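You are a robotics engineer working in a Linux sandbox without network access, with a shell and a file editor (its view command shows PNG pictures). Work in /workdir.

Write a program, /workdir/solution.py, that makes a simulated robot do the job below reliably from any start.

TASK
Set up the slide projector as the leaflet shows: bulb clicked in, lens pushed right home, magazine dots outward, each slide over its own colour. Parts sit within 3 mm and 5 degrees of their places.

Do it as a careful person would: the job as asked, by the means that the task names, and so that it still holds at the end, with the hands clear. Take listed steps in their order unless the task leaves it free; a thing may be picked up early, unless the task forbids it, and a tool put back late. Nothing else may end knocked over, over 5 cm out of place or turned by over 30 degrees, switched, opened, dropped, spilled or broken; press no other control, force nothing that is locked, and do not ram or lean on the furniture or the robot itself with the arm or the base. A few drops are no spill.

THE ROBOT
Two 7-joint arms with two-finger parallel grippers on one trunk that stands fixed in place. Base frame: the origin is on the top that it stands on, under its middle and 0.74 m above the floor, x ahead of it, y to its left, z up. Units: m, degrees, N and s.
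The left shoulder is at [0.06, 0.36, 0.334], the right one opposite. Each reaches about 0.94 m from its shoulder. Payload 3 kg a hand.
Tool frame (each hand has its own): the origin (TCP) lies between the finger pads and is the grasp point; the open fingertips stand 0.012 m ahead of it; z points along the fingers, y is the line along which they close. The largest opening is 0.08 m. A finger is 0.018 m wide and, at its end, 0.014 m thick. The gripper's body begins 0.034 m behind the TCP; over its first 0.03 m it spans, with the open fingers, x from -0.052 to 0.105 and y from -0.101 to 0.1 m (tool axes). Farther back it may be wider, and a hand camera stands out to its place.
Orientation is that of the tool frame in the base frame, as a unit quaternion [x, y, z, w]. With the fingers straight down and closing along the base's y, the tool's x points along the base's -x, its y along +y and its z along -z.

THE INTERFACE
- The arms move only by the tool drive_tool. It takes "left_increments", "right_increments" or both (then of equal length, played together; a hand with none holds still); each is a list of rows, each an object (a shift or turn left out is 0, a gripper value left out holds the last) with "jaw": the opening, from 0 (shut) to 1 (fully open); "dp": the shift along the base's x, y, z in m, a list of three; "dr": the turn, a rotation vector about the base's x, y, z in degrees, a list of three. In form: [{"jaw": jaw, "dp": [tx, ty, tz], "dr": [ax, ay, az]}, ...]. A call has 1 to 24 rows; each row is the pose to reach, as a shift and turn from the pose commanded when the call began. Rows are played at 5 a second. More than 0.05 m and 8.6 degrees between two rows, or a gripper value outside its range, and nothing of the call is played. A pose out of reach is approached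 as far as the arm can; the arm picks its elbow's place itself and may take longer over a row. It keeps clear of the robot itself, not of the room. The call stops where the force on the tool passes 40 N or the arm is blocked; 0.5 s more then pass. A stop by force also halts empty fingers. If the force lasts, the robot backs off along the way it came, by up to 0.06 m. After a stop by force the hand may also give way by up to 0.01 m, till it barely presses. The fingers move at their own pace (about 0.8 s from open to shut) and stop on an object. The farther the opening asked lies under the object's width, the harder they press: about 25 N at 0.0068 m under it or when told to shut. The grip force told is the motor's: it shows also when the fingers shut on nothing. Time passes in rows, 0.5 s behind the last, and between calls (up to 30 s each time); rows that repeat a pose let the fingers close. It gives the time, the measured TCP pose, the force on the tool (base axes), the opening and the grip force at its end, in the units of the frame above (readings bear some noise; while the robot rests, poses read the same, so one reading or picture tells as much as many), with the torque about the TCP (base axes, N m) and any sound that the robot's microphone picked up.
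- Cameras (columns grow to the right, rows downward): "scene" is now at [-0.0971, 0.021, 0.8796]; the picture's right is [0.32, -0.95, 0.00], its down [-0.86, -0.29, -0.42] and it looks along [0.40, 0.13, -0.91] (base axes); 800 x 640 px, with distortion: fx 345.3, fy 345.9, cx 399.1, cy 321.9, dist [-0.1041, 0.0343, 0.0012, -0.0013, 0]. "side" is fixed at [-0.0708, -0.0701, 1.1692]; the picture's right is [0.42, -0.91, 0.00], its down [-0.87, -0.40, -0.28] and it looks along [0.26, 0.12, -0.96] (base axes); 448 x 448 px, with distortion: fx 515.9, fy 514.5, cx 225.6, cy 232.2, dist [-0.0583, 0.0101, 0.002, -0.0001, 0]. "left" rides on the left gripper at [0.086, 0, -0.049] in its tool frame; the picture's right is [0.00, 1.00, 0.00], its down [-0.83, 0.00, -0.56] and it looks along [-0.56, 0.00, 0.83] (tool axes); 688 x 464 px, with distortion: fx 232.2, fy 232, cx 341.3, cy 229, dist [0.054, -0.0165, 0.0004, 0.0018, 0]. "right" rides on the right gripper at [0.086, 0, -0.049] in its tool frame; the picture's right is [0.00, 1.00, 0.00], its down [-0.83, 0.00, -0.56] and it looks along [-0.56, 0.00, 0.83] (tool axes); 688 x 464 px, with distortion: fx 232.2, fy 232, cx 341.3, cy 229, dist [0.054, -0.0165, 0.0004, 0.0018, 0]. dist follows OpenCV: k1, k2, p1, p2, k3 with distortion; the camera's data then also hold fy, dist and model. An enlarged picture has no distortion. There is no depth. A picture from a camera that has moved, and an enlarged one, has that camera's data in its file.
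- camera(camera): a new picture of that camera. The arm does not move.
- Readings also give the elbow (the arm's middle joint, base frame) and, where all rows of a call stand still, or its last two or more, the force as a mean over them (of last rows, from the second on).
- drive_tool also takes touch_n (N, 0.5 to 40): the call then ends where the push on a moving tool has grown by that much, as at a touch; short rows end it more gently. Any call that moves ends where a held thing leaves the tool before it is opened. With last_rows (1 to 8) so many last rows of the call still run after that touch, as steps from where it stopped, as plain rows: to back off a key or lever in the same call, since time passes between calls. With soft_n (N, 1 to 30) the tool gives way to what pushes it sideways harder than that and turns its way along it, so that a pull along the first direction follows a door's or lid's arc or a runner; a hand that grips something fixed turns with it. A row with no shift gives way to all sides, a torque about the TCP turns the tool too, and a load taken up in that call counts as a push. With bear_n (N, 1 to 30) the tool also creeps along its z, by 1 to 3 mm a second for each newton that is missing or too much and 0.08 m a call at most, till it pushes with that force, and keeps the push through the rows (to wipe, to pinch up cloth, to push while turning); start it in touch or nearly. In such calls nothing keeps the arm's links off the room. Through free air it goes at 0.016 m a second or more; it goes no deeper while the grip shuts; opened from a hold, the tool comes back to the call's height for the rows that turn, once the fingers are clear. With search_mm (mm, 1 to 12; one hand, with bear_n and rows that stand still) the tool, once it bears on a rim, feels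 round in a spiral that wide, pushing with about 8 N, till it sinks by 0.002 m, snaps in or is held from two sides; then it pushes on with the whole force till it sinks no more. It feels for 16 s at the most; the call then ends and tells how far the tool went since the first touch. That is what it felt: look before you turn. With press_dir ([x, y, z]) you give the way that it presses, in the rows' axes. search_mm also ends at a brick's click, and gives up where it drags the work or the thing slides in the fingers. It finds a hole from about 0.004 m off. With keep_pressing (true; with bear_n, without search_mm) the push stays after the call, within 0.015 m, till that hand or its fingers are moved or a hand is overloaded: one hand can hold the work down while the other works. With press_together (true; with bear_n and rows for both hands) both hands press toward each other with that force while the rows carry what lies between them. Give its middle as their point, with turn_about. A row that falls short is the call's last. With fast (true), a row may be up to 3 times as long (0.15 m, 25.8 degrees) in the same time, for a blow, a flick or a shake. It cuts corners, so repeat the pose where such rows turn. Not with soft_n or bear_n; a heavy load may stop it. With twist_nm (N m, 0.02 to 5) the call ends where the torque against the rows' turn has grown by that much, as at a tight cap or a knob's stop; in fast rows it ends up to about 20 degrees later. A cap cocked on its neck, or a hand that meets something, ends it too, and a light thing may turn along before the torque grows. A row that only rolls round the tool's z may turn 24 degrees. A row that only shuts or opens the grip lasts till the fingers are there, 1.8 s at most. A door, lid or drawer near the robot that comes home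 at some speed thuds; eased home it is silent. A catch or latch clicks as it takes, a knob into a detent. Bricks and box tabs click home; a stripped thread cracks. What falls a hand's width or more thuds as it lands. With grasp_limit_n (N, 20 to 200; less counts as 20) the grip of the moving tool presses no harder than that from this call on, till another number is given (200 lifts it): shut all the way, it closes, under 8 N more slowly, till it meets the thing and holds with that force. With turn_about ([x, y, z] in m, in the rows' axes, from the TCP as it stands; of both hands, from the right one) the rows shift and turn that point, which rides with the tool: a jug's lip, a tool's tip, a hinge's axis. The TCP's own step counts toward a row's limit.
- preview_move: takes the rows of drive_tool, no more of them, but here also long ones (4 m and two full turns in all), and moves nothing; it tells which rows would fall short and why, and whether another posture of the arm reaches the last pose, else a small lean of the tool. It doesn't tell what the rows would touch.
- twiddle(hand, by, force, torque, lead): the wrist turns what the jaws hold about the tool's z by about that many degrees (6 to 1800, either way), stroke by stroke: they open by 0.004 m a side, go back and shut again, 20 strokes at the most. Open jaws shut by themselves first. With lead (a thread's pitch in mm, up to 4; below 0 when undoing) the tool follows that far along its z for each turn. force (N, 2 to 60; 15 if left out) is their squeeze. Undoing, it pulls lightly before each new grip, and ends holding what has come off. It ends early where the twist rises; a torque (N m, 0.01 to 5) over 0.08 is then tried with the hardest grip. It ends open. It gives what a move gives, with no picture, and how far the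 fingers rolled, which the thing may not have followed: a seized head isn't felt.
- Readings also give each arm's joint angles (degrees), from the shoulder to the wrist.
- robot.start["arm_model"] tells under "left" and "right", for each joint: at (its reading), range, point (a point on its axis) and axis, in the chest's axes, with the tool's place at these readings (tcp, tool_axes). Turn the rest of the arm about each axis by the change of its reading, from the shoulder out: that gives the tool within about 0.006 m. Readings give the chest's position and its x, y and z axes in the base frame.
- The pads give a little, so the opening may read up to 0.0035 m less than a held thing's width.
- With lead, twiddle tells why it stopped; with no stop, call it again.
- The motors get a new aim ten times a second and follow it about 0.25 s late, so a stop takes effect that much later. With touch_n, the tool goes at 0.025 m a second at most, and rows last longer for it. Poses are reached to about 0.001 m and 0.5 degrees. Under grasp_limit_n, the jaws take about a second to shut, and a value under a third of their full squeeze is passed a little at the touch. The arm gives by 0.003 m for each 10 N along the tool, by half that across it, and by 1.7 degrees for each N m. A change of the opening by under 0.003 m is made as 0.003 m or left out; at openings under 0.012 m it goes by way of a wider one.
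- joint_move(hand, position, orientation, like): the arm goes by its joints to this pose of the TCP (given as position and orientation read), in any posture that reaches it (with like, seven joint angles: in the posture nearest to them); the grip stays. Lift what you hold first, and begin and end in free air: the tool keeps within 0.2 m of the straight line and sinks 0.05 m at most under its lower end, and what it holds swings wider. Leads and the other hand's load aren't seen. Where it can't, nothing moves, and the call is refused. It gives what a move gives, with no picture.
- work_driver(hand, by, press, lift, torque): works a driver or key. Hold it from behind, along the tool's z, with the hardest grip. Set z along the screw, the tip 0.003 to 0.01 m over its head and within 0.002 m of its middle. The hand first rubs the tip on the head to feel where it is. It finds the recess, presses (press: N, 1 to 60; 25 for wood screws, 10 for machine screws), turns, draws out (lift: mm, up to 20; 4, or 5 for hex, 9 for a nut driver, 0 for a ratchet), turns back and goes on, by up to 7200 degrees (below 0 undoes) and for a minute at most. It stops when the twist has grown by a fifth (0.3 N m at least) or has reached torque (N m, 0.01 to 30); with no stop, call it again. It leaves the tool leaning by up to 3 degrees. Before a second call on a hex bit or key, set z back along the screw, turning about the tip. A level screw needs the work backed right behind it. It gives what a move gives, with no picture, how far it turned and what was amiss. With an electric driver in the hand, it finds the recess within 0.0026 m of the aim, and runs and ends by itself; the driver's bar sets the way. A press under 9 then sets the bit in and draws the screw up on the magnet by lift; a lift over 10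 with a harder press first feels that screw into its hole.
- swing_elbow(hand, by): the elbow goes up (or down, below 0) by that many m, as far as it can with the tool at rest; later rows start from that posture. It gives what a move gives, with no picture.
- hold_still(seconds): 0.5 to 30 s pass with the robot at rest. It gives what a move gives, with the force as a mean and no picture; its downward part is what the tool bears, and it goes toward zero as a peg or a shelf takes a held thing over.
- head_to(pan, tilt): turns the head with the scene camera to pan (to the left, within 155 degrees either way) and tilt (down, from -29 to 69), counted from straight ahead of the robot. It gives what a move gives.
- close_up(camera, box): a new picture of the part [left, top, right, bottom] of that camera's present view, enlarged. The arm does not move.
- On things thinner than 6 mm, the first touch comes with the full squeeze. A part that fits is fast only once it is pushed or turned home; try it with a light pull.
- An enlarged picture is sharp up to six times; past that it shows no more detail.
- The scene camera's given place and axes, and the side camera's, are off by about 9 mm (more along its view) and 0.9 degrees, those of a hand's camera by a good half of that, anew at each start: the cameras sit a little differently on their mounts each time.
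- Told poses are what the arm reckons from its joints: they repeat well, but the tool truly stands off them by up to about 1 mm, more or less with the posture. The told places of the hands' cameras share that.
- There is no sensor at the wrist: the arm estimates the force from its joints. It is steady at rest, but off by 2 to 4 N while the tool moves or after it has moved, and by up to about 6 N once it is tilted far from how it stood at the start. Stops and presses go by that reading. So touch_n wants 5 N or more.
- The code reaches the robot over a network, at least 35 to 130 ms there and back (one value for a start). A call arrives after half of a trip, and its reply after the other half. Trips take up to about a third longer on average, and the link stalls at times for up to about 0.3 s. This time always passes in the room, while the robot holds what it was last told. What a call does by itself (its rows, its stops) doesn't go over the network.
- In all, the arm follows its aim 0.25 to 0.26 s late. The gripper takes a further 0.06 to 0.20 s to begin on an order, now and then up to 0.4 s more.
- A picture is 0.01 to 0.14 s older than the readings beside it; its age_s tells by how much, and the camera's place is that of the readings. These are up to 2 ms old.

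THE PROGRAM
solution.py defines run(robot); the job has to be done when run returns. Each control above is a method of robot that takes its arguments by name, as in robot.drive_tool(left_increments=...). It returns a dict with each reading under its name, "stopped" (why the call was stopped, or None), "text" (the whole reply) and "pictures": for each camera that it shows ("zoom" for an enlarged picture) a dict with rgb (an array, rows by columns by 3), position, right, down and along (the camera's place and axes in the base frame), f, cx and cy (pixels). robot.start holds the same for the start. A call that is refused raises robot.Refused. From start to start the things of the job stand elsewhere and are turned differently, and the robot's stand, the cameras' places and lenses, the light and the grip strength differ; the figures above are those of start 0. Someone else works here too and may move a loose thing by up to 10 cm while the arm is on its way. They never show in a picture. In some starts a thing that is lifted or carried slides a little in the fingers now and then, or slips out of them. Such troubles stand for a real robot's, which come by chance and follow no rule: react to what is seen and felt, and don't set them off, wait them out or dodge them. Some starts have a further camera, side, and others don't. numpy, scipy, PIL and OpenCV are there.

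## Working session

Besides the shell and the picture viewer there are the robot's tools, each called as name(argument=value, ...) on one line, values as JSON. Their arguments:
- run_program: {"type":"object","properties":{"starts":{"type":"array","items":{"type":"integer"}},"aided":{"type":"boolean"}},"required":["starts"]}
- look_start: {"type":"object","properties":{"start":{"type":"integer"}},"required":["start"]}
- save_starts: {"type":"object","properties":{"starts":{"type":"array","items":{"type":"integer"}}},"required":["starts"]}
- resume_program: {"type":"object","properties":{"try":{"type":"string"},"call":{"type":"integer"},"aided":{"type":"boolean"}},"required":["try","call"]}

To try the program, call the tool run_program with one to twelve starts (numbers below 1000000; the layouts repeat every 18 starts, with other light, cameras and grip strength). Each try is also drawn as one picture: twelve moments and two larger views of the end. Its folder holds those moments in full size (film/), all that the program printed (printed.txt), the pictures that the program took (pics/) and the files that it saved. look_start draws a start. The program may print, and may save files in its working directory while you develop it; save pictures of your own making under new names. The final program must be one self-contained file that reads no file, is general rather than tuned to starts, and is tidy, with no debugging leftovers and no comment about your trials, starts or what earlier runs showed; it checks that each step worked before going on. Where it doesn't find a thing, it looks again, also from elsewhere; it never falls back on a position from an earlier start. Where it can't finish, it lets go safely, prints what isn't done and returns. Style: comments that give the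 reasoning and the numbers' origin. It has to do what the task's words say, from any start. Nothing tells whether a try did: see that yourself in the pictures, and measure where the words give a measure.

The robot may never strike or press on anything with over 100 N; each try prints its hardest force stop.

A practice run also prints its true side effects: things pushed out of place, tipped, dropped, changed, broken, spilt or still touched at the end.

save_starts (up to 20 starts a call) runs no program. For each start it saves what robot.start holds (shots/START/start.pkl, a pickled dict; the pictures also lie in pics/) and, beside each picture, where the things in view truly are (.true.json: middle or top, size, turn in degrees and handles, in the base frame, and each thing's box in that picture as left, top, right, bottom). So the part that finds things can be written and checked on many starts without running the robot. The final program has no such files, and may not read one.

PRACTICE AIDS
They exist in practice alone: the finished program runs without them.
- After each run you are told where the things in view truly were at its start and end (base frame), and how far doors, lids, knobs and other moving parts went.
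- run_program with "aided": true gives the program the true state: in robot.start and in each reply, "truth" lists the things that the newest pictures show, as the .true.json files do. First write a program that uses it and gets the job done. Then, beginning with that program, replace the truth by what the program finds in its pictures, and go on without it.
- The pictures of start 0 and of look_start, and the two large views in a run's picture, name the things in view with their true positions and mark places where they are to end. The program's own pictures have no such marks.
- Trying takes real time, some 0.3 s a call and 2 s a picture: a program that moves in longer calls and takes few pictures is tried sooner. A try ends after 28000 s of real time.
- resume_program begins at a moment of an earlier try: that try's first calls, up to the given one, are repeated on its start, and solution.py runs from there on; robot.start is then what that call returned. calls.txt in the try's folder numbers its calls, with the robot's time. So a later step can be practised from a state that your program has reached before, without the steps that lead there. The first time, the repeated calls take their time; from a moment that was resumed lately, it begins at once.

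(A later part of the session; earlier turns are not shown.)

```bash
cd /workdir && cat src/parts.py src/search.py
```

```text
# ---------------------------------------------------------------- the parts
# All sizes are in mm. They were measured by fitting these edge models to enlarged pictures.
X, Y, Z = np.eye(3)
O = np.zeros(3)
DARK, WARM, COOL = (-1, 0, 0), (0, 1, 0), (0, -1, 0)  # tones, against the wood


def fingers_shape(width):
    """The fingers' clearest lines as the hand's own camera sees them, in the tool frame."""
    s = Shape(0.7)
    for side in (1, -1):
        for a, b in (((9, 9.3, -5), (9, 9.3, 7)), ((9, 14.26, -5), (9, 14.15, 7)), ((9, 1.5, 9.5), (9, 12.5, 9.5)),
                     ((-9, 1.5, -5.4), (-9, 6.5, -5.4)), ((8, 7.96, -6), (-8, 7.96, -6)),
                     ((9.2, 16.08, -7), (9.2, 24.5, -20)), ((9.2, 8.58, -7), (9.2, 15.4, -18)),
                     ((-9.2, 8.6, -7), (-9.2, 14.5, -18))):
            s.line(*((np.array([a, b]) + Y * width * 500) * [1, side, 1]), X, X)
    return s


def feet_shape():
    """The outline of the arms' foot plates on the table, as the head's camera sees it."""
    outline = [(72, 0), (69, 20), (60.5, 37.5), (48, 52.5), (34.5, 62.5), (24, 69.5), (15, 83), (9, 90), (3, 94), (-5, 94),
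               (-135, 68), (-146, 51), (-152, 33), (-154.5, 15), (-154.5, -15), (-152, -33), (-146, -51), (-135, -70)]
    s = Shape(3.0)
    for foot in FOOT.values():
        points = [foot * 1000 + [x, -y * np.sign(foot[1]), 0] for x, y in outline]
            s.line(a, b, Z, Z)
    return s


AXIS_Y, AXIS_Z = 42, 84  # the projector's optical axis, in its frame: x toward the lens, z up from the table
SOCKET_X, CONDENSER_X, FILTER_X, TRAY_Y = -93, -54, -18, -54
PITCH = 22  # of the magazine's slots and dots


def projector_shape():
    s = Shape()
    s.block(-125, 125, -95, 95, -10, 50, 6)
    s.block(-113, 3, AXIS_Y - 36, AXIS_Y + 36, 47, 58.2, 2.5)
    s.block(-113, 3, AXIS_Y - 36, AXIS_Y + 36, 50, 51, outline=True)
    socket = np.array([SOCKET_X, AXIS_Y, 0])
    s.drum(socket, "z", 13, 58, 70, hides=False)
    s.drum(socket, "z", 13, 58, 66.5, rims=(False, False), flanks=False)
    s.ring(socket, "z", 8.2, 70, (0, 1), (-1, 1))
    for side in (1, -1):
        for x, half in ((CONDENSER_X, 8.4), (FILTER_X, 5.9)):
            back = [(30.5, 58), (30.5, 83.8), (28.6, 83.8), (26.4, 80.4), (26.4, 58)]
            s.bar([(AXIS_Y + side * y, z) for y, z in back], x - half, x + half, "yzx")
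            for way in (1, -1):
                cheek = [(0, 58), (0, 83.8), (0.8, 83.8), (3, 80.4), (3, 58)]
                s.bar([(x + way * (half - d), z) for d, z in cheek], AXIS_Y + side * 20.2, AXIS_Y + side * 26.4, "xzy")
        wall = [(0, 50), (0, 59), (2.2, 59), (4.1, 56.6), (4.1, 50)]
        s.bar([(side * (64 - d), z) for d, z in wall], TRAY_Y - 34.2, TRAY_Y + 34.2, "xzy")
        s.bar([(TRAY_Y + side * (34.2 - d), z) for d, z in wall], -60, 60, "yzx", ends=False)
    s.block(14, 36, AXIS_Y - 34, AXIS_Y + 34, 45, 118, 3)
    s.block(13.7, 15, AXIS_Y - 17, AXIS_Y + 17, 72, 96)
    barrel = np.array([0, AXIS_Y, AXIS_Z])
    s.drum(barrel, "x", 24.5, 36, 78, rims=(False, True), hides=False)
    s.drum(barrel, "x", 24.5, 36, 73.5, rims=(False, False), flanks=False)
    s.ring(barrel, "x", 20.5, 78, (0, 1), (-1, 1))
    s.ring(barrel, "x", 18.5, 76, (-1, 1), (-1, 0))
    s.paint("black", -105, -5, 14, 70, 58, 58)
    s.paint("enamel", -112, 112, -80, -5, 50, 50)
    s.paint("enamel", 30, 112, 10, 82, 50, 50)
    return s


PROJECTOR_BOXES = ([box(-125, 125, -95, 95, 0, 50), box(-113, 3, 6, 78, 50, 58), box(-106, -80, 29, 55, 58, 70),
                    box(14, 36, 8, 76, 50, 118), box(36, 78, 17.5, 66.5, 50, 100), box(36, 78, 26, 58, 100, 108.5),
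                    box(-64, 64, -88.2, -84, 50, 59), box(-64, 64, -24, -19.8, 50, 59),
                    box(-64, -60, -84, -24, 50, 59), box(60, 64, -84, -24, 50, 59)]
                   + [box(x - half, x + half, AXIS_Y + side * 20, AXIS_Y + side * 30.5, 58, 84)
                      for x, half in ((CONDENSER_X, 8.4), (FILTER_X, 5.9)) for side in (1, -1)])


def bulb_shape():
    """Along z: base, flange, glass, cap."""
    s = Shape(1.0)
    s.drum(O, "z", 7.8, -27.6, -17.6, rims=(True, False))
    s.ring(O, "z", 6.9, -28.5, (0, -1), (1, -1))
    s.drum(O, "z", 12.2, -17.6, -12.6)
    s.drum(O, "z", 13.9, -8, 20, rims=(False, False), tone=COOL)
    s.ring(O, "z", 13.9, 18.2, (1, 0), (1, 0))
    s.ring(O, "z", 7, 20, (1, 0), (0, 1), 6.8, tone=COOL)
    s.paint("brass", -3, 3, -3, 3, -25, -18)
    s.paint("black", -4, 4, -4, 4, 24, 24)
    s.paint("glass", -7, 7, -7, 7, -2, 10)
    return s


def lens_shape():
    """Along z: the tube, then the ribbed ring with the glass in its end."""
    s = Shape(1.5)
    s.drum(O, "z", 18, -34.5, 4)
    s.ring(O, "z", 16.5, -36, (0, -1), (1, -1))
    s.drum(O, "z", 22.8, 4, 34.8)
    s.ring(O, "z", 17.8, 35.8, (0, 1), (0, 1))
    s.paint("black", -13, 13, -13, 13, 14, 28)
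    s.paint("steel", -8, 8, -8, 8, -28, -12)
    return s


def plate_shape(colour, thickness, side, rounding, glass=0.0):
    """A square frame, x across it."""
    s = Shape(1.0)
    s.paint(colour, 0, 0, -22, 22, side / 2 - 1.5, side / 2 - 1.5)
    s.paint("not " + colour, 0, 0, -22, 22, side / 2 + 8, side / 2 + 8)
    for way in (1, -1):
        s.paint(colour, 0, 0, way * (side / 2 - 2), way * (side / 2 - 2), 20 if colour == "grey" else 4, 20)
        s.paint("not " + colour, way * (thickness / 2 + 5), way * (thickness / 2 + 5), -18, 18, side / 2 + 3, side / 2 + 3)
    s.block(-thickness / 2, thickness / 2, -side / 2, side / 2, -side / 2, side / 2, rounding)
    for way in (1, -1) if glass else ():
        s.ring(O, "x", glass, way * thickness / 2, (0, way), (0, way))
    return s


def cover_shape():
    s = Shape()
    s.block(-62, 62, -40, 40, 0, 78)
    s.block(-25, 25, -7, 7, 73, 96, 2.5)
    s.paint("black", -18, 18, -3, 3, 91, 91)
    for way in (1, -1):
        s.paint("enamel", way * 42, way * 56, -34, 34, 78, 78)
        s.paint("enamel", -56, 56, way * 34, way * 34, 78, 78)
    return s


def magazine_shape():
    """The dots are on its -y side."""
    s = Shape()
    for k in range(-2, 4):
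        back, front = max((k - 1) * PITCH + 2, -59), min(k * PITCH - 2, 59)
        top = ([(back, 26), (back + 2, 28)] if k > -2 else [(back, 28)]) + (
            [(front - 2, 28), (front, 26)] if k < 3 else [(front, 28)])
        s.bar([(back, 0)] + top + [(front, 0)], -26.2, 26.2, "xzy", ends=False)
    for side in (1, -1):
        s.bar([(side * y, z) for y, z in ((29, 0), (29, 28), (27.6, 28), (26.2, 26.2), (26.2, 0))], -59, 59, "yzx")
    s.paint("black", -54, 54, -24, 24, 26, 26)
    for way in (1, -1):
        s.paint("not black", -54, 54, way * 45, way * 45, 14, 14)
        s.paint("not black", way * 75, way * 75, -24, 24, 14, 14)
    return s


def block_shape():
    """The wooden block with a hole for the bulb."""
    s = Shape(2.0)
    s.block(-30, 30, -30, 30, 0, 19)
    s.ring(O, "z", 8.5, 19, (0, 1), (0, 1))
    s.paint("hole", -3, 3, -3, 3, 19, 19)
    for way in (1, -1):
        s.paint("pine", way * 24, way * 24, -24, 24, 19, 19)
        s.paint("pine", -12, 12, way * 24, way * 24, 19, 19)
    return s


def leaflet_shape():
    """A card folded to a roof, the printed side toward -y."""
    s = Shape(6.0)
    s.bar([(-96.5, 0), (52, 265), (96.5, 0)], -210, 210, "yzx")
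    for z in (15, 70, 130, 190):
        y = -96.5 + z * 148.5 / 265
        s.paint("white", -195, 195, y, y, z, z)
        s.paint("not white", -235, -235, y, y, z, z)
        s.paint("not white", 235, 235, y, y, z, z)
    s.paint("not white", -195, 195, -120, -120, 0, 0)
    return s


# ---------------------------------------------------------------- finding things by their colours
WOOD = np.float32([140, 98, 66])  # each picture is balanced so that the table shows this colour
# Brightness, warmth and greenness of each colour in such pictures, and how widely each of them scatters.
PAINTS = {"wood": (4.65, 0.69, 0.02, 0.35, 0.13, 0.05), "pine": (4.95, 0.64, 0.045, 0.18, 0.1, 0.05),
          "hole": (4.1, 0.65, 0.03, 0.35, 0.25, 0.08), "enamel": (4.85, 0.05, 0.04, 0.35, 0.12, 0.06),
          "black": (4.1, 0.17, 0, 0.3, 0.2, 0.06), "steel": (5.15, 0.2, 0.01, 0.55, 0.18, 0.06),
          "glass": (4.55, 0.38, 0.02, 0.45, 0.22, 0.06), "brass": (4.65, 1.2, 0.2, 0.6, 0.35, 0.12),
          "grey": (4.95, 0.26, 0.03, 0.4, 0.13, 0.06), "jade": (4.55, 0.03, 0.37, 0.4, 0.17, 0.13),
          "red": (4.35, 1.2, -0.42, 0.5, 0.35, 0.18), "white": (5.3, 0.23, 0.01, 0.35, 0.15, 0.06),
          "blue": (4.5, -0.6, -0.15, 0.5, 0.4, 0.15), "yellow": (4.8, 1.3, 0.36, 0.5, 0.4, 0.16),
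          "green": (4.4, 0.22, 0.5, 0.5, 0.2, 0.18)}
BALL = unit([v for v in itertools.product((-1, 0, 1), repeat=3) if any(v)])  # points all round a unit ball


class Colours:
    """A picture read by its colours. What the robot and the known things cover is blotted out."""

    def __init__(self, shot):
        self.shot, self.maps = shot, {}
        pixels = shot.rgb[::4, ::4].reshape(-1, 3).astype(np.float32)
        r, g, b = np.log(pixels + 5).T
        wood = (r - b > 0.45) & (r - b < 1.2) & (abs(g - (r + b) / 2) < 0.12)
        gain = WOOD / np.median(pixels[wood], 0) if wood.mean() > 0.03 else 1.15
        r, g, b = np.moveaxis(np.log(cv2.GaussianBlur(shot.rgb.astype(np.float32), (0, 0), 0.7) * gain + 12), -1, 0)
        self.channels = np.dstack([(r + g + b) / 3, r - b, g - (r + b) / 2])
        self.covered = np.zeros(shot.rgb.shape[:2], np.uint8)
        self.cover(shot.boxes)
        for *centre, radius in shot.balls:
            self.blot(centre + 1.08 * radius * BALL)

    def blot(self, points):
        if (apply(inv(self.shot.pose), points)[:, 2] > 0.01).any():
            pixels = np.clip(self.shot.project(points), -2e4, 2e4).astype(np.int32)
            cv2.fillConvexPoly(self.covered, cv2.convexHull(pixels), 1)

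    def cover(self, boxes, margin=0.001):
        for T, half in boxes:
            self.blot(apply(T, SIGNS * (half + margin)))

    def likeness(self, colour):
        """A map of how well the pixels match a colour, 0 to 1."""
        if colour not in self.maps:
            middle, scatter = np.float32(PAINTS[colour]).reshape(2, 3)
            self.maps[colour] = 1 / (1 + (((self.channels - middle) / scatter) ** 2).sum(-1) ** 2 / 3)
        return self.maps[colour]

    def table(self):
        """The part of the picture that the table fills: all that lies between its wide stretches of wood."""
        wood = cv2.morphologyEx((cv2.blur(self.likeness("wood"), (9, 9)) > 0.5).astype(np.uint8), cv2.MORPH_OPEN, np.ones((35, 35)))
        _, labels, sizes, _ = cv2.connectedComponentsWithStats(wood)
        wood &= (sizes[:, 4] > 0.05 * wood.sum())[labels]
        return cv2.fillConvexPoly(wood, cv2.convexHull(cv2.findNonZero(wood)), 1) if wood.any() else wood

    def shown(self, colour, points):
        """For each row of points, how well they show a colour. Where they are covered, that counts a little."""
        column, row = np.moveaxis(np.clip(self.shot.project(points), 0, self.shot.size - 1).round().astype(int), -1, 0)
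        likeness = self.likeness(colour.split()[-1])[row, column]
        if colour.startswith("not "):
            return np.where(self.covered[row, column], np.maximum(1 - likeness, 0.7), 1 - likeness).mean(-1)
        return np.where(self.covered[row, column], 0.2 + 0.2 * likeness, likeness).mean(-1)

    def match(self, shape, stance, places):
        """How well a shape shows its colours, if it rests in this stance at these places (x, y, yaw)."""
        match = np.ones(len(places))
        for colour, spots in shape.spots.items():
            alive = match > 0.1
            x0, y0, yaw = places[alive].T[..., None]
            x, y, z = apply(stance, spots).T
            c, s = np.cos(yaw), np.sin(yaw)
            match[alive] *= self.shown(colour, np.stack([x0 + c * x - s * y, y0 + s * x + c * y, z + 0 * c], -1))
        return match

    def candidates(self, shape, stance, region, most=3):
        """The poses in this stance, and in this region of the picture, that match best: (match, pose)."""
        colour, key = shape.key[0], apply(stance, shape.key[1])
        size = np.linalg.norm(np.vstack(list(shape.spots.values())), axis=1).max()
        step, yaws = size / 12, np.radians(np.arange(0, 360, 8))
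        seeds = self.shot.on_level(np.argwhere((self.likeness(colour) > 0.4) & (region > self.covered))[:, ::-1], key[2])
        cells, index, counts = np.unique(np.round(seeds[:, :2] / step) @ [1, 1e4], return_inverse=True, return_counts=True)
        if not len(cells):
            return []
        seeds = np.column_stack([np.bincount(index, seeds[:, i]) / counts for i in (0, 1)])
        yaws, seeds = np.tile(yaws, len(seeds)), np.repeat(seeds, len(yaws), 0)
        c, s = np.cos(yaws), np.sin(yaws)
        places = np.column_stack([seeds[:, 0] - c * key[0] + s * key[1], seeds[:, 1] - s * key[0] - c * key[1], yaws])
        match = np.concatenate([self.match(shape, stance, some) for some in np.array_split(places, len(places) // 5000 + 1)])
        rng, found = np.random.default_rng(0), []
        while len(found) < most and match.max() > 0.15:
            best = places[np.argmax(match)]
            match[np.linalg.norm(places[:, :2] - best[:2], axis=1) < size / 2] = 0
            for narrow in (1, 0.6, 0.3):
                tries = best + np.vstack([O, rng.normal(size=(300, 3))]) * [step, step, 0.1] * narrow
                matches = self.match(shape, stance, tries)
                best = tries[np.argsort(-matches)[:8]].mean(0)
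            found.append((matches.max(), shift(*best[:2]) @ turn("z", np.degrees(best[2])) @ stance))
        return found
```

```bash
cd /workdir && cat src/rig.py src/kit.py src/plan.py
```

```text
# ---------------------------------------------------------------- the robot's controls
class Setback(Exception):
    """A step didn't work; the job looks at things anew and goes on from what it finds."""


class Rig:
    """Moves and pictures in terms of poses."""

    def __init__(self, robot):
        self.robot, self.read = robot, dict(robot.start)
        self.lens = robot.start["pictures"]
        self.mount = {hand: inv(self.tool(hand)) @ told_pose(self.lens[hand]) for hand in OTHER}
        self.head, self.mount["scene"] = told_pose(self.lens["scene"]), np.eye(4)
        self.rested = True

    def do(self, control, **arguments):
        try:
            reply = getattr(self.robot, control)(**arguments)
        except self.robot.Refused as refusal:
            raise Setback(f"{control} was refused: {refusal}")
        self.read.update(reply)
        self.rested = control == "hold_still" or (control == "close_up" and self.rested)
        return reply

    def tool(self, hand):
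        rotation = Rotation.from_quat(self.read[hand + "_orientation"]).as_matrix()
        return pose(self.read[hand + "_position"], rotation)

    def angles(self, hand):
        return np.array(self.read[hand + "_joint angles"], float)

    def width(self, hand):
        return self.read[hand + "_width"]

    def rest(self):
        """Let the arms settle, so that readings and pictures belong together."""
        if not self.rested:
            self.do("hold_still", seconds=0.6)

    def jaws(self, hand, width):
        self.do("drive_tool", **{hand + "_increments": [{"jaw": float(np.clip(width / 0.08, 0, 1))}] * 2})

    @staticmethod
    def rows(start, poses):
        return [{"dp": (T[:3, 3] - start[:3, 3]).tolist(),
                 "dr": Rotation.from_matrix(T[:3, :3] @ start[:3, :3].T).as_rotvec(degrees=True).tolist()} for T in poses]

    def can_reach(self, hand, poses):
        """Whether the arm's own control would take the tool through these poses."""
        reply = self.robot.preview_move(**{hand + "_increments": self.rows(self.tool(hand), poses)})
        return not reply.get(hand + " hand would fall short")

    def glide(self, hand, goals, step=0.02, **options):
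        """Move the tool straight through these poses, `step` m a row. Gives why it didn't get there, or None."""
        way = [self.tool(hand)]
        for goal in goals:
            start = way[-1]
            distance, angle = apart(start, goal)
            n = max(1, int(np.ceil(max(distance / step, angle / 4))))
            way += [between(start, goal, (i + 1) / n) for i in range(n)]
        for first in range(0, len(way) - 1, 24):
            reply = self.do("drive_tool", **{hand + "_increments": self.rows(way[first], way[first + 1:first + 25])}, **options)
            trouble = reply["stopped"] or next((reply[key] for key in reply if "out of reach" in key), None)
            if trouble:
                return trouble
        return None

    def swing(self, hand, goal):
        """Go to a posture by the joints, in steps short enough to leave the arm no other way."""
        start = self.angles(hand)
        n = max(1, int(np.ceil(np.abs(goal - start).max() / 60)))
        for i in range(n):
            line = start + (goal - start) * np.linspace(i, i + 1, 13)[1:, None] / n
            poses = link_frames(hand, line)[:, 7]
            try:
                trouble = self.do("joint_move", hand=hand, position=poses[-1, :3, 3].tolist(), like=line[-1].tolist(),
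                                  orientation=Rotation.from_matrix(poses[-1, :3, :3]).as_quat().tolist())["stopped"]
            except Setback:
                # Close to the robot itself, rows still go where a move by the joints is refused.
                trouble = self.glide(hand, poses)
            if trouble:
                raise Setback(f"the {hand} arm didn't get there: {trouble}")

    def zoom(self, camera, T, points):
        """An enlarged picture of these points by a camera that stands at T."""
        lens = self.lens[camera]
        local = apply(inv(T), points)
        local[:, 2] = np.maximum(local[:, 2], 0.3 * np.linalg.norm(local, axis=1))
        size = np.array(np.shape(lens["rgb"])[1::-1])
        pixels = np.clip(local[:, :2] / local[:, 2:] * lens["f"] + [lens["cx"], lens["cy"]], 0, size)
        # Past six times there is no more detail.
        half = size / 2 * np.clip((np.ptp(pixels, axis=0) / size).max() * 1.06, 1 / 6, 1)
        middle = np.clip((pixels.min(0) + pixels.max(0)) / 2, half, size - half)
        limits = np.round([*(middle - half), *(middle + half)]).astype(int).tolist()
        return self.do("close_up", camera=camera, box=limits)["pictures"]["zoom"]

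    def camera_pose(self, camera):
        """A hand camera's place follows from the tool's reading, which is truer than its told place."""
        return self.tool(camera) @ self.mount[camera] if camera in OTHER else self.head @ self.mount[camera]

    def framed(self, camera, picture):
        """The picture with its camera's place, and with the parts of the robot that may be in the way."""
        shot = Shot(picture, self.camera_pose(camera))
        for hand in OTHER:
            boxes = hand_boxes(self.width(hand))[len(HAND_BOXES) if hand == camera else 0:]
            shot.boxes += [(T, half + 0.001) for T, half in placed(self.tool(hand), boxes)]
            balls = np.column_stack([arm_balls(link_frames(hand, self.angles(hand)))[0], BALLS[:, 3]])
            shot.balls = np.vstack([shot.balls, balls[BALL_LINK < (4 if hand == camera else 7)]])
        shot.balls = np.vstack([shot.balls, FRAME_BALLS[FRAME_BALLS[:, 2] < 0.7]])
        return shot

    def shot(self, camera, points):
        """An enlarged picture of these points."""
        self.rest()
        return self.framed(camera, self.zoom(camera, self.camera_pose(camera), points))

    def calibrate(self, hand):
        """Find how the hand's camera really sits, from where it shows the open fingers."""
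        tool, width = self.tool(hand), self.width(hand)
        shots = []
        for side in (1, -1):
            finger = corners([box(-10, 10, side * (width * 500 - 6), side * (width * 500 + 30), -24, 18)])
            shots.append(Shot(self.zoom(hand, tool @ self.mount[hand], apply(tool, finger)), self.mount[hand]))
        # The camera is off by some 5 mm and half a degree; the fingers seem to be off by as much.
        T, found, _ = fit(fingers_shape(width), np.eye(4), shots, [0.005] * 3 + [0.4] * 3, 0.009, axes=self.mount[hand])
        T, found, _ = fit(fingers_shape(width), T, shots, [0.002] * 3 + [0.3] * 3, 0.0008, blur=0.0001)
        if found < 0.45:
            return False
        self.mount[hand] = inv(T) @ self.mount[hand]
        return True

    def overview(self, camera):
        """All that a camera sees, at about a pixel for a millimetre, pieced together from four enlarged pictures."""
        self.rest()
        f, size = (900, np.array([1600, 1000])) if camera == "scene" else (500, np.array([1300, 900]))
        whole = np.zeros((size[1], size[0], 3), np.uint8)
        for side in itertools.product((-1, 1), repeat=2):
            rays = np.array([[0, 0, 1], [*(size * side / 2 / f), 1]]) - np.append(side, 0) * [[0.02], [0]]
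            picture = self.zoom(camera, np.eye(4), rays)
            k = f / picture["f"]
            warp = np.array([[k, 0, size[0] / 2 - k * picture["cx"]], [0, k, size[1] / 2 - k * picture["cy"]]])
            cv2.warpAffine(np.asarray(picture["rgb"]), warp, tuple(size), whole, borderMode=cv2.BORDER_TRANSPARENT)
        if camera == "scene":
            self.head = told_pose(picture)
        return self.framed(camera, {"rgb": whole, "f": f, "cx": size[0] / 2, "cy": size[1] / 2})


# ---------------------------------------------------------------- how each part is held and where it goes
Grip = namedtuple("Grip", "T width cost")  # the tool in the part's frame, and the part's width there
PAD = 0.003  # the pads' middle lies this far ahead of the TCP, and 9 mm behind the fingertips
SAME = np.eye(4)
HALF_TURN = turn("z", 180)
ROUND_ABOUT = [turn("z", angle) for angle in range(0, 360, 15)]
COLOURS = ("red", "white", "blue", "yellow", "green")  # as the leaflet has them, from the projector's back


def grips(at, closing, approach, width, leans=(0,), cost=0.0):
    """Grips with the pads' middle at this point of a part, either way round, leaning about the closing line."""
    return [Grip(pose(np.array(at) / 1000, np.column_stack([np.cross(y, approach), y, approach]))
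                 @ turn("y", lean) @ shift(z=-PAD), width / 1000, cost + (lean / 40) ** 2)
            for y in (closing, -closing) for lean in leans]


def mm(x=0.0, y=0.0, z=0.0):
    return shift(x / 1000, y / 1000, z / 1000)


class Part:
    """A thing on the table; `rolls` lists the turns that leave a round one as it was.

    For a part that is to be put in, `seat` is its place in the frame of its `home`, and `entry` gives the
    offsets (mm) by which it gets there, from far to near. `landings` are the poses, relative to the seat, in
    which it may be let go, each with a cost, and `play` is how far (m) the fingers open for that.
    """

    def __init__(self, name, shape, boxes, grips=(), home=None, seat=None, entry=(), rolls=(SAME,), landings=None, play=0.008):
        self.name, self.shape, self.boxes, self.grips, self.rolls = name, shape, boxes, grips, rolls
        self.home, self.seat, self.entry, self.play = home, seat, entry, play
        self.landings = landings or [(0.0, roll) for roll in rolls]
        self.holder = None  # the hand that holds it, or its home once it is put in
        self.T = None  # its pose, relative to the holder if it has one
        self.width = None  # between the fingers that hold it


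def plate(name, thickness, side, shape, by_faces, by_edges, home, seat, entry):
    """A slide or glass. It goes in the way round that it stands in its rack, unless that is hard."""
    top, leans = side / 2 - 6, (0, 15, -15, 30, -30)  # the fingers' shanks then stay above its neighbours
    holds = grips((0, 0, top), X, -Z, thickness, leans, by_faces) + grips((0, 0, top - 4), Y, -Z, side, leans, by_edges)
    holds += grips((0, 0, -top), X, Z, thickness, (0,), by_faces + 2)
    for way in (1, -1):
        holds += grips((0, way * top, top), X, unit(-Z - way * Y), thickness, (0, 15, -15), by_faces + 2)
        # If it lies flat, the fingertips take its edges just clear of the table.
        for closing, z in ((Y, -8), (Z, 0)):
            holds += grips((way * (10 - thickness / 2), 0, z), closing, -way * X, side, (0,), 8)
    return Part(name, shape, [box(-thickness / 2, thickness / 2, -side / 2, side / 2, -side / 2, side / 2)], holds,
                home, seat, entry, landings=[(0.0, SAME), (6.0, HALF_TURN)], play=0.005)


def make_kit():
    """All the things by name, and the parts in the leaflet's order."""
    projector = Part("projector", projector_shape(), PROJECTOR_BOXES)
    bulb = Part("bulb", bulb_shape(), [box(-14, 14, -14, 14, -17.6, 28.5), box(-8, 8, -8, 8, -28.5, -17.6)],
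                grips((0, 0, 12), Y, -Z, 28) + grips((0, 0, 17), Y, -Z, 28, (0,), 0.5)
                + grips((2, 0, 5), Y, -X, 28, (0, 12, -12, 25, -25, 45, -45), 1)
                + grips((2, 0, -6), Y, -X, 28, (0, 20, -20), 2) + grips((2, 0, 0), Z, -X, 57, (0,), 3),
                projector, mm(SOCKET_X, AXIS_Y, 87.3), [(0, 0, 45), (0, 0, 16)], ROUND_ABOUT)
    glasses = [plate(name, thickness, 52, plate_shape(colour, thickness, 52, 0.8, 20), 2, 0, projector, mm(x, AXIS_Y, AXIS_Z),
                     [(0, 0, 68), (0, 0, 31)])
               for name, colour, thickness, x in (("condenser", "grey", 10, CONDENSER_X), ("heat filter", "jade", 5, FILTER_X))]
    cover = Part("cover", cover_shape(), [box(-62, 62, -40, 40, 0, 78), box(-25, 25, -7, 7, 78, 96)],
                 grips((0, 0, 89), Y, -Z, 14) + grips((0, 0, 92), Y, -Z, 14, (15, -15, 30, -30), 0.5)
                 + grips((0, 0, 89), X, -Z, 50, (0,), 1.5),
                 projector, mm(-55, AXIS_Y, 50), [(0, 0, 90), (0, 0, 74)], landings=[(0.0, SAME), (0.0, HALF_TURN)])
    lens = Part("lens", lens_shape(), [box(-18, 18, -18, 18, -36, 4), box(-23, 23, -23, 23, 4, 36)],
                grips((2, 0, 21), Y, -X, 46, (0, 15, -15, 30, -30, 45, -45)) + grips((2, 0, -20), Y, -X, 36, (0, 20, -20), 4),
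                projector, mm(74, AXIS_Y, AXIS_Z) @ turn("y", 90), [(48, 0, 45), (48, 0, 0), (44, 0, 0)], ROUND_ABOUT)
    # The cover stands in the way of the hand's body, so the magazine lands on its outer edge, leaning outward.
    magazine = Part("magazine", magazine_shape(), [box(-59, 59, -29, 29, 0, 28)],
                    grips((33, 0, 24), Y, -Z, 58, (0, 10, -10)) + grips((-25, 0, 22), Y, -Z, 58, (0, 25, -25), 3),
                    projector, mm(0, TRAY_Y, 50), [(0, 0, 60), (0, 0, 15)], play=0.009,
                    landings=[(lean / 8, mm(0, -28.6) @ turn("x", lean) @ mm(0, 29)) for lean in (7, 9, 11)])
    slides = [plate(colour + " slide", 3, 50, plate_shape(colour, 3, 50, 1), 0, 6, magazine, mm(PITCH * (k - 2), 0, 29),
                    [(0, 0, 70), (0, 0, 29)]) for k, colour in enumerate(COLOURS)]
    steps = [bulb, *glasses, cover, lens, magazine, *slides]
    slope = np.degrees(np.arctan2(265, 148.5))
    leaflet = Part("leaflet", leaflet_shape(), placed(mm(0, -96.5) @ turn("x", slope), [box(-210, 210, 0, 304, -25, 3)])
                   + [box(-210, 210, -40, 100, 0, 95), box(-210, 210, 10, 100, 0, 190), box(-210, 210, 45, 100, 0, 268)])
    block = Part("lamp block", block_shape(), [box(-30, 30, -30, 30, 0, 19)])
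    return {part.name: part for part in [projector, leaflet] + steps + [block]}, steps


# ---------------------------------------------------------------- choosing hands, grips and postures
Visit = namedtuple("Visit", "cost poses angles choice")  # the tool's way, the posture to begin in, what was chosen
NOWHERE = Visit(np.inf, None, None, None)
PARK = np.array([20, -35, -62, 135, -25, 65, -40.0])  # out to the side, where the arm hides little of the table
HOVER = 0.075  # from this far back, the hand's camera has a part in the middle of its picture
HANDOVER_COST = 6.0


def sampled(poses, step=0.012):
    return [poses[0]] + [between(a, b, s) for a, b in zip(poses, poses[1:])
                         for s in np.linspace(0, 1, int(apart(a, b)[0] / step) + 2)[1:]]


class Planner:
    """Knows where the things are, and finds ways for the hands among them."""

    def __init__(self, rig):
        self.rig = rig
        self.kit, self.steps = make_kit()
        self.unseen = []  # boxes that stand for things not yet found
        self.failures = []  # (hand, tool pose) where something didn't work

    def frame(self, part):
        if part.holder is None:
            return SAME
        return self.rig.tool(part.holder) if part.holder in OTHER else self.where(part.holder)

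    def where(self, part):
        return self.frame(part) @ part.T

    def note(self, part, T, holder):
        """The part is now at T, with this holder."""
        part.holder = holder
        part.T = squared(inv(self.frame(part)) @ T)

    def hull(self, hand):
        """The hand's boxes with those of its load."""
        return hand_boxes(self.rig.width(hand)) + [
            b for part in self.steps if part.holder == hand for b in placed(part.T, part.boxes)]

    def boxes(self, without=()):
        return self.unseen + [b for part in self.kit.values() if part.T is not None and part.holder not in OTHER
                              and part not in without for b in placed(self.where(part), part.boxes)]

    def space(self, hand, without=(), other_angles=PARK):
        return Space(hand, self.boxes(without), other_angles, self.hull(OTHER[hand]))

    def best_visit(self, space, ways, hull, limit=np.inf):
        """The cheapest of these ways (cost, tool poses, choice) that the hand has room for."""
        if not ways:
            return NOWHERE
        clear = []
        gaps, lows = space.tool_gap(np.array([poses[-1] for _, poses, _ in ways]), hull)
        for (cost, poses, choice), gap, low in zip(ways, gaps, lows):
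            if gap > 0.001 and low > 0.0005 and cost < limit:
                gap = space.tool_gap(np.array(sampled(poses)), hull)[0].min()
                for hand, T in self.failures:
                    distance, angle = apart(T, poses[-1])
                    cost += 4 * (hand == space.hand and distance < 0.015) * max(1 - angle / 40, 0)
                clear.append((cost + narrowness(gap, 0.001, 0.012), poses, choice))
        cost, index, angles = space.best_posture([way[:2] for way in clear], hull, self.rig.angles(space.hand), limit)
        return NOWHERE if index is None else Visit(cost, clear[index][1], angles, clear[index][2])

    def pick_visit(self, hand, part, grip, limit=np.inf):
        """How this hand takes the part where it is; the choice is (the tool in the part's frame, the opening)."""
        T = self.where(part)
        ways = [(0.0, [tool @ shift(z=-HOVER), tool], roll @ grip.T)
                for roll in part.rolls for tool in [T @ roll @ grip.T] if tool[2, 2] < -0.3]
        best = NOWHERE
        for play, cost in ((0.016, 0.0), (0.007, 1.5)) if ways else ():
            opening = min(grip.width + play, 0.08)
            visit = self.best_visit(self.space(hand, [part]), ways, hand_boxes(opening), min(limit, best.cost) - cost)
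            if visit.poses:
                best = visit._replace(cost=visit.cost + cost, choice=(visit.choice, opening))
        return best

    def entry_poses(self, part, landing, held):
        """The tool's way into the seat, for a part held at this pose."""
        last = part.seat @ landing @ inv(held)
        return [self.where(part.home) @ mm(*offset) @ last for offset in [*part.entry, O]]

    def seat_visit(self, hand, part, held, width, limit=np.inf):
        """How this hand puts the part in; the choice is the landing."""
        ways = [(cost, self.entry_poses(part, landing, held), landing) for cost, landing in part.landings]
        return self.best_visit(self.space(hand, [part]), ways, hand_boxes(width + part.play), limit)

    @staticmethod
    def second_grips(part, held, width, grip):
        """Where a second hand has room for this grip beside the first: (cost, the tool in the part's frame)."""
        tools = np.array([held @ roll @ grip.T for roll in part.rolls])
        tools = tools[tools[:, 2, 2] < 0.45]  # the wrists need room too, so the hands come from well apart
        if not len(tools):
            return []
        boxes, halves = stacked(hand_boxes(min(grip.width + 0.012, 0.08)))
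        first = stacked(hand_boxes(width + 0.008))
        gaps = np.min([box_gap(tools[:, None] @ shift(z=-back) @ boxes, halves, *first) for back in (0, 0.02, 0.05)], 0)
        return [(narrowness(gap, 0.003, 0.012) + 2 * max(T[2, 2], 0), inv(held) @ T) for gap, T in zip(gaps, tools) if gap > 0.003]

    def onward(self, hand, part, grip, passes, known, limit=np.inf):
        """What it costs to get the part from this grip into its seat, with so many handovers at most."""
        key = hand, id(grip)
        if key not in known:
            known[key] = self.seat_visit(hand, part, inv(grip.T), grip.width).cost
        best = known[key]
        for second in part.grips if passes else ():
            cost = HANDOVER_COST + second.cost
            if cost < min(best, limit):
                if (id(grip), id(second)) not in known:
                    room = self.second_grips(part, inv(grip.T), grip.width, second)
                    known[id(grip), id(second)] = min([c for c, _ in room], default=np.inf)
                cost += known[id(grip), id(second)]
            if cost < min(best, limit):
                best = min(best, cost + self.onward(OTHER[hand], part, second, passes - 1, known, min(best, limit) - cost))
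        return best

    def plan_pick(self, part):
        """The cheapest way to take a part so that it can be put in: (cost, hand, grip, visit)."""
        best, known = (np.inf, None, None, None), {}
        choices = sorted(itertools.product(part.grips, OTHER), key=lambda choice: choice[0].cost)
        picks = []
        for passes in range(3):
            for i, (grip, hand) in enumerate(choices):
                if not passes:
                    picks.append(self.pick_visit(hand, part, grip, best[0] - grip.cost))
                cost = grip.cost + picks[i].cost
                if cost + passes * HANDOVER_COST < best[0]:
                    cost += self.onward(hand, part, grip, passes, known, best[0] - cost)
                    if cost < best[0]:
                        best = (cost, hand, grip, picks[i])
        return best

    def plan_handover(self, part):
        """Where the two hands meet: (cost, the taker's grip, the giver's visit, the taker's visit)."""
        giver, taker = part.holder, OTHER[part.holder]
        options, known = [], {}
        for passes in range(2):
            for grip in part.grips if not options else ():
                room = self.second_grips(part, part.T, part.width, grip)
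                rest = grip.cost + self.onward(taker, part, grip, passes, known) if room else np.inf
                options += [(cost + rest, grip, T) for cost, T in room if rest < np.inf]
        best = (np.inf, None, None, None)
        for cost, grip, T in sorted(options, key=lambda option: option[0])[:30]:
            if cost + 3 > best[0]:
                break
            # The hands come from their own sides, and mostly from above, to a place in front of the robot.
            second = part.T @ T
            across = unit(Z - second[:3, 2])
            ahead = unit(np.cross(across, Z + second[:3, 2] + 0.01 * X))
            meeting = inv(pose(part.T[:3, 3], np.column_stack([ahead, across, np.cross(ahead, across)])))
            ways = []
            for place, heading, pitch in itertools.product(((0.33, 0, 0.24), (0.4, 0, 0.33)), (0, 35, -35), (20, -15, -50)):
                tool = pose(place) @ turn("z", heading) @ turn("y", pitch) @ turn("x" if giver == "left" else "y", 180) @ meeting
                ways.append((strain(postures(taker, tool @ second, 10)).min(initial=np.inf), [tool], None))
            give = self.best_visit(self.space(giver), ways, self.hull(giver), best[0] - cost)
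            if give.poses:
                tool, opening = give.poses[0] @ second, min(grip.width + 0.012, 0.08)
                take = self.best_visit(self.space(taker, (), give.angles), [(0.0, [tool @ shift(z=-HOVER), tool], (T, opening))],
                                       hand_boxes(opening))
                if cost + give.cost + take.cost / 2 < best[0]:
                    best = (cost + give.cost + take.cost / 2, grip, give, take)
        return best
```

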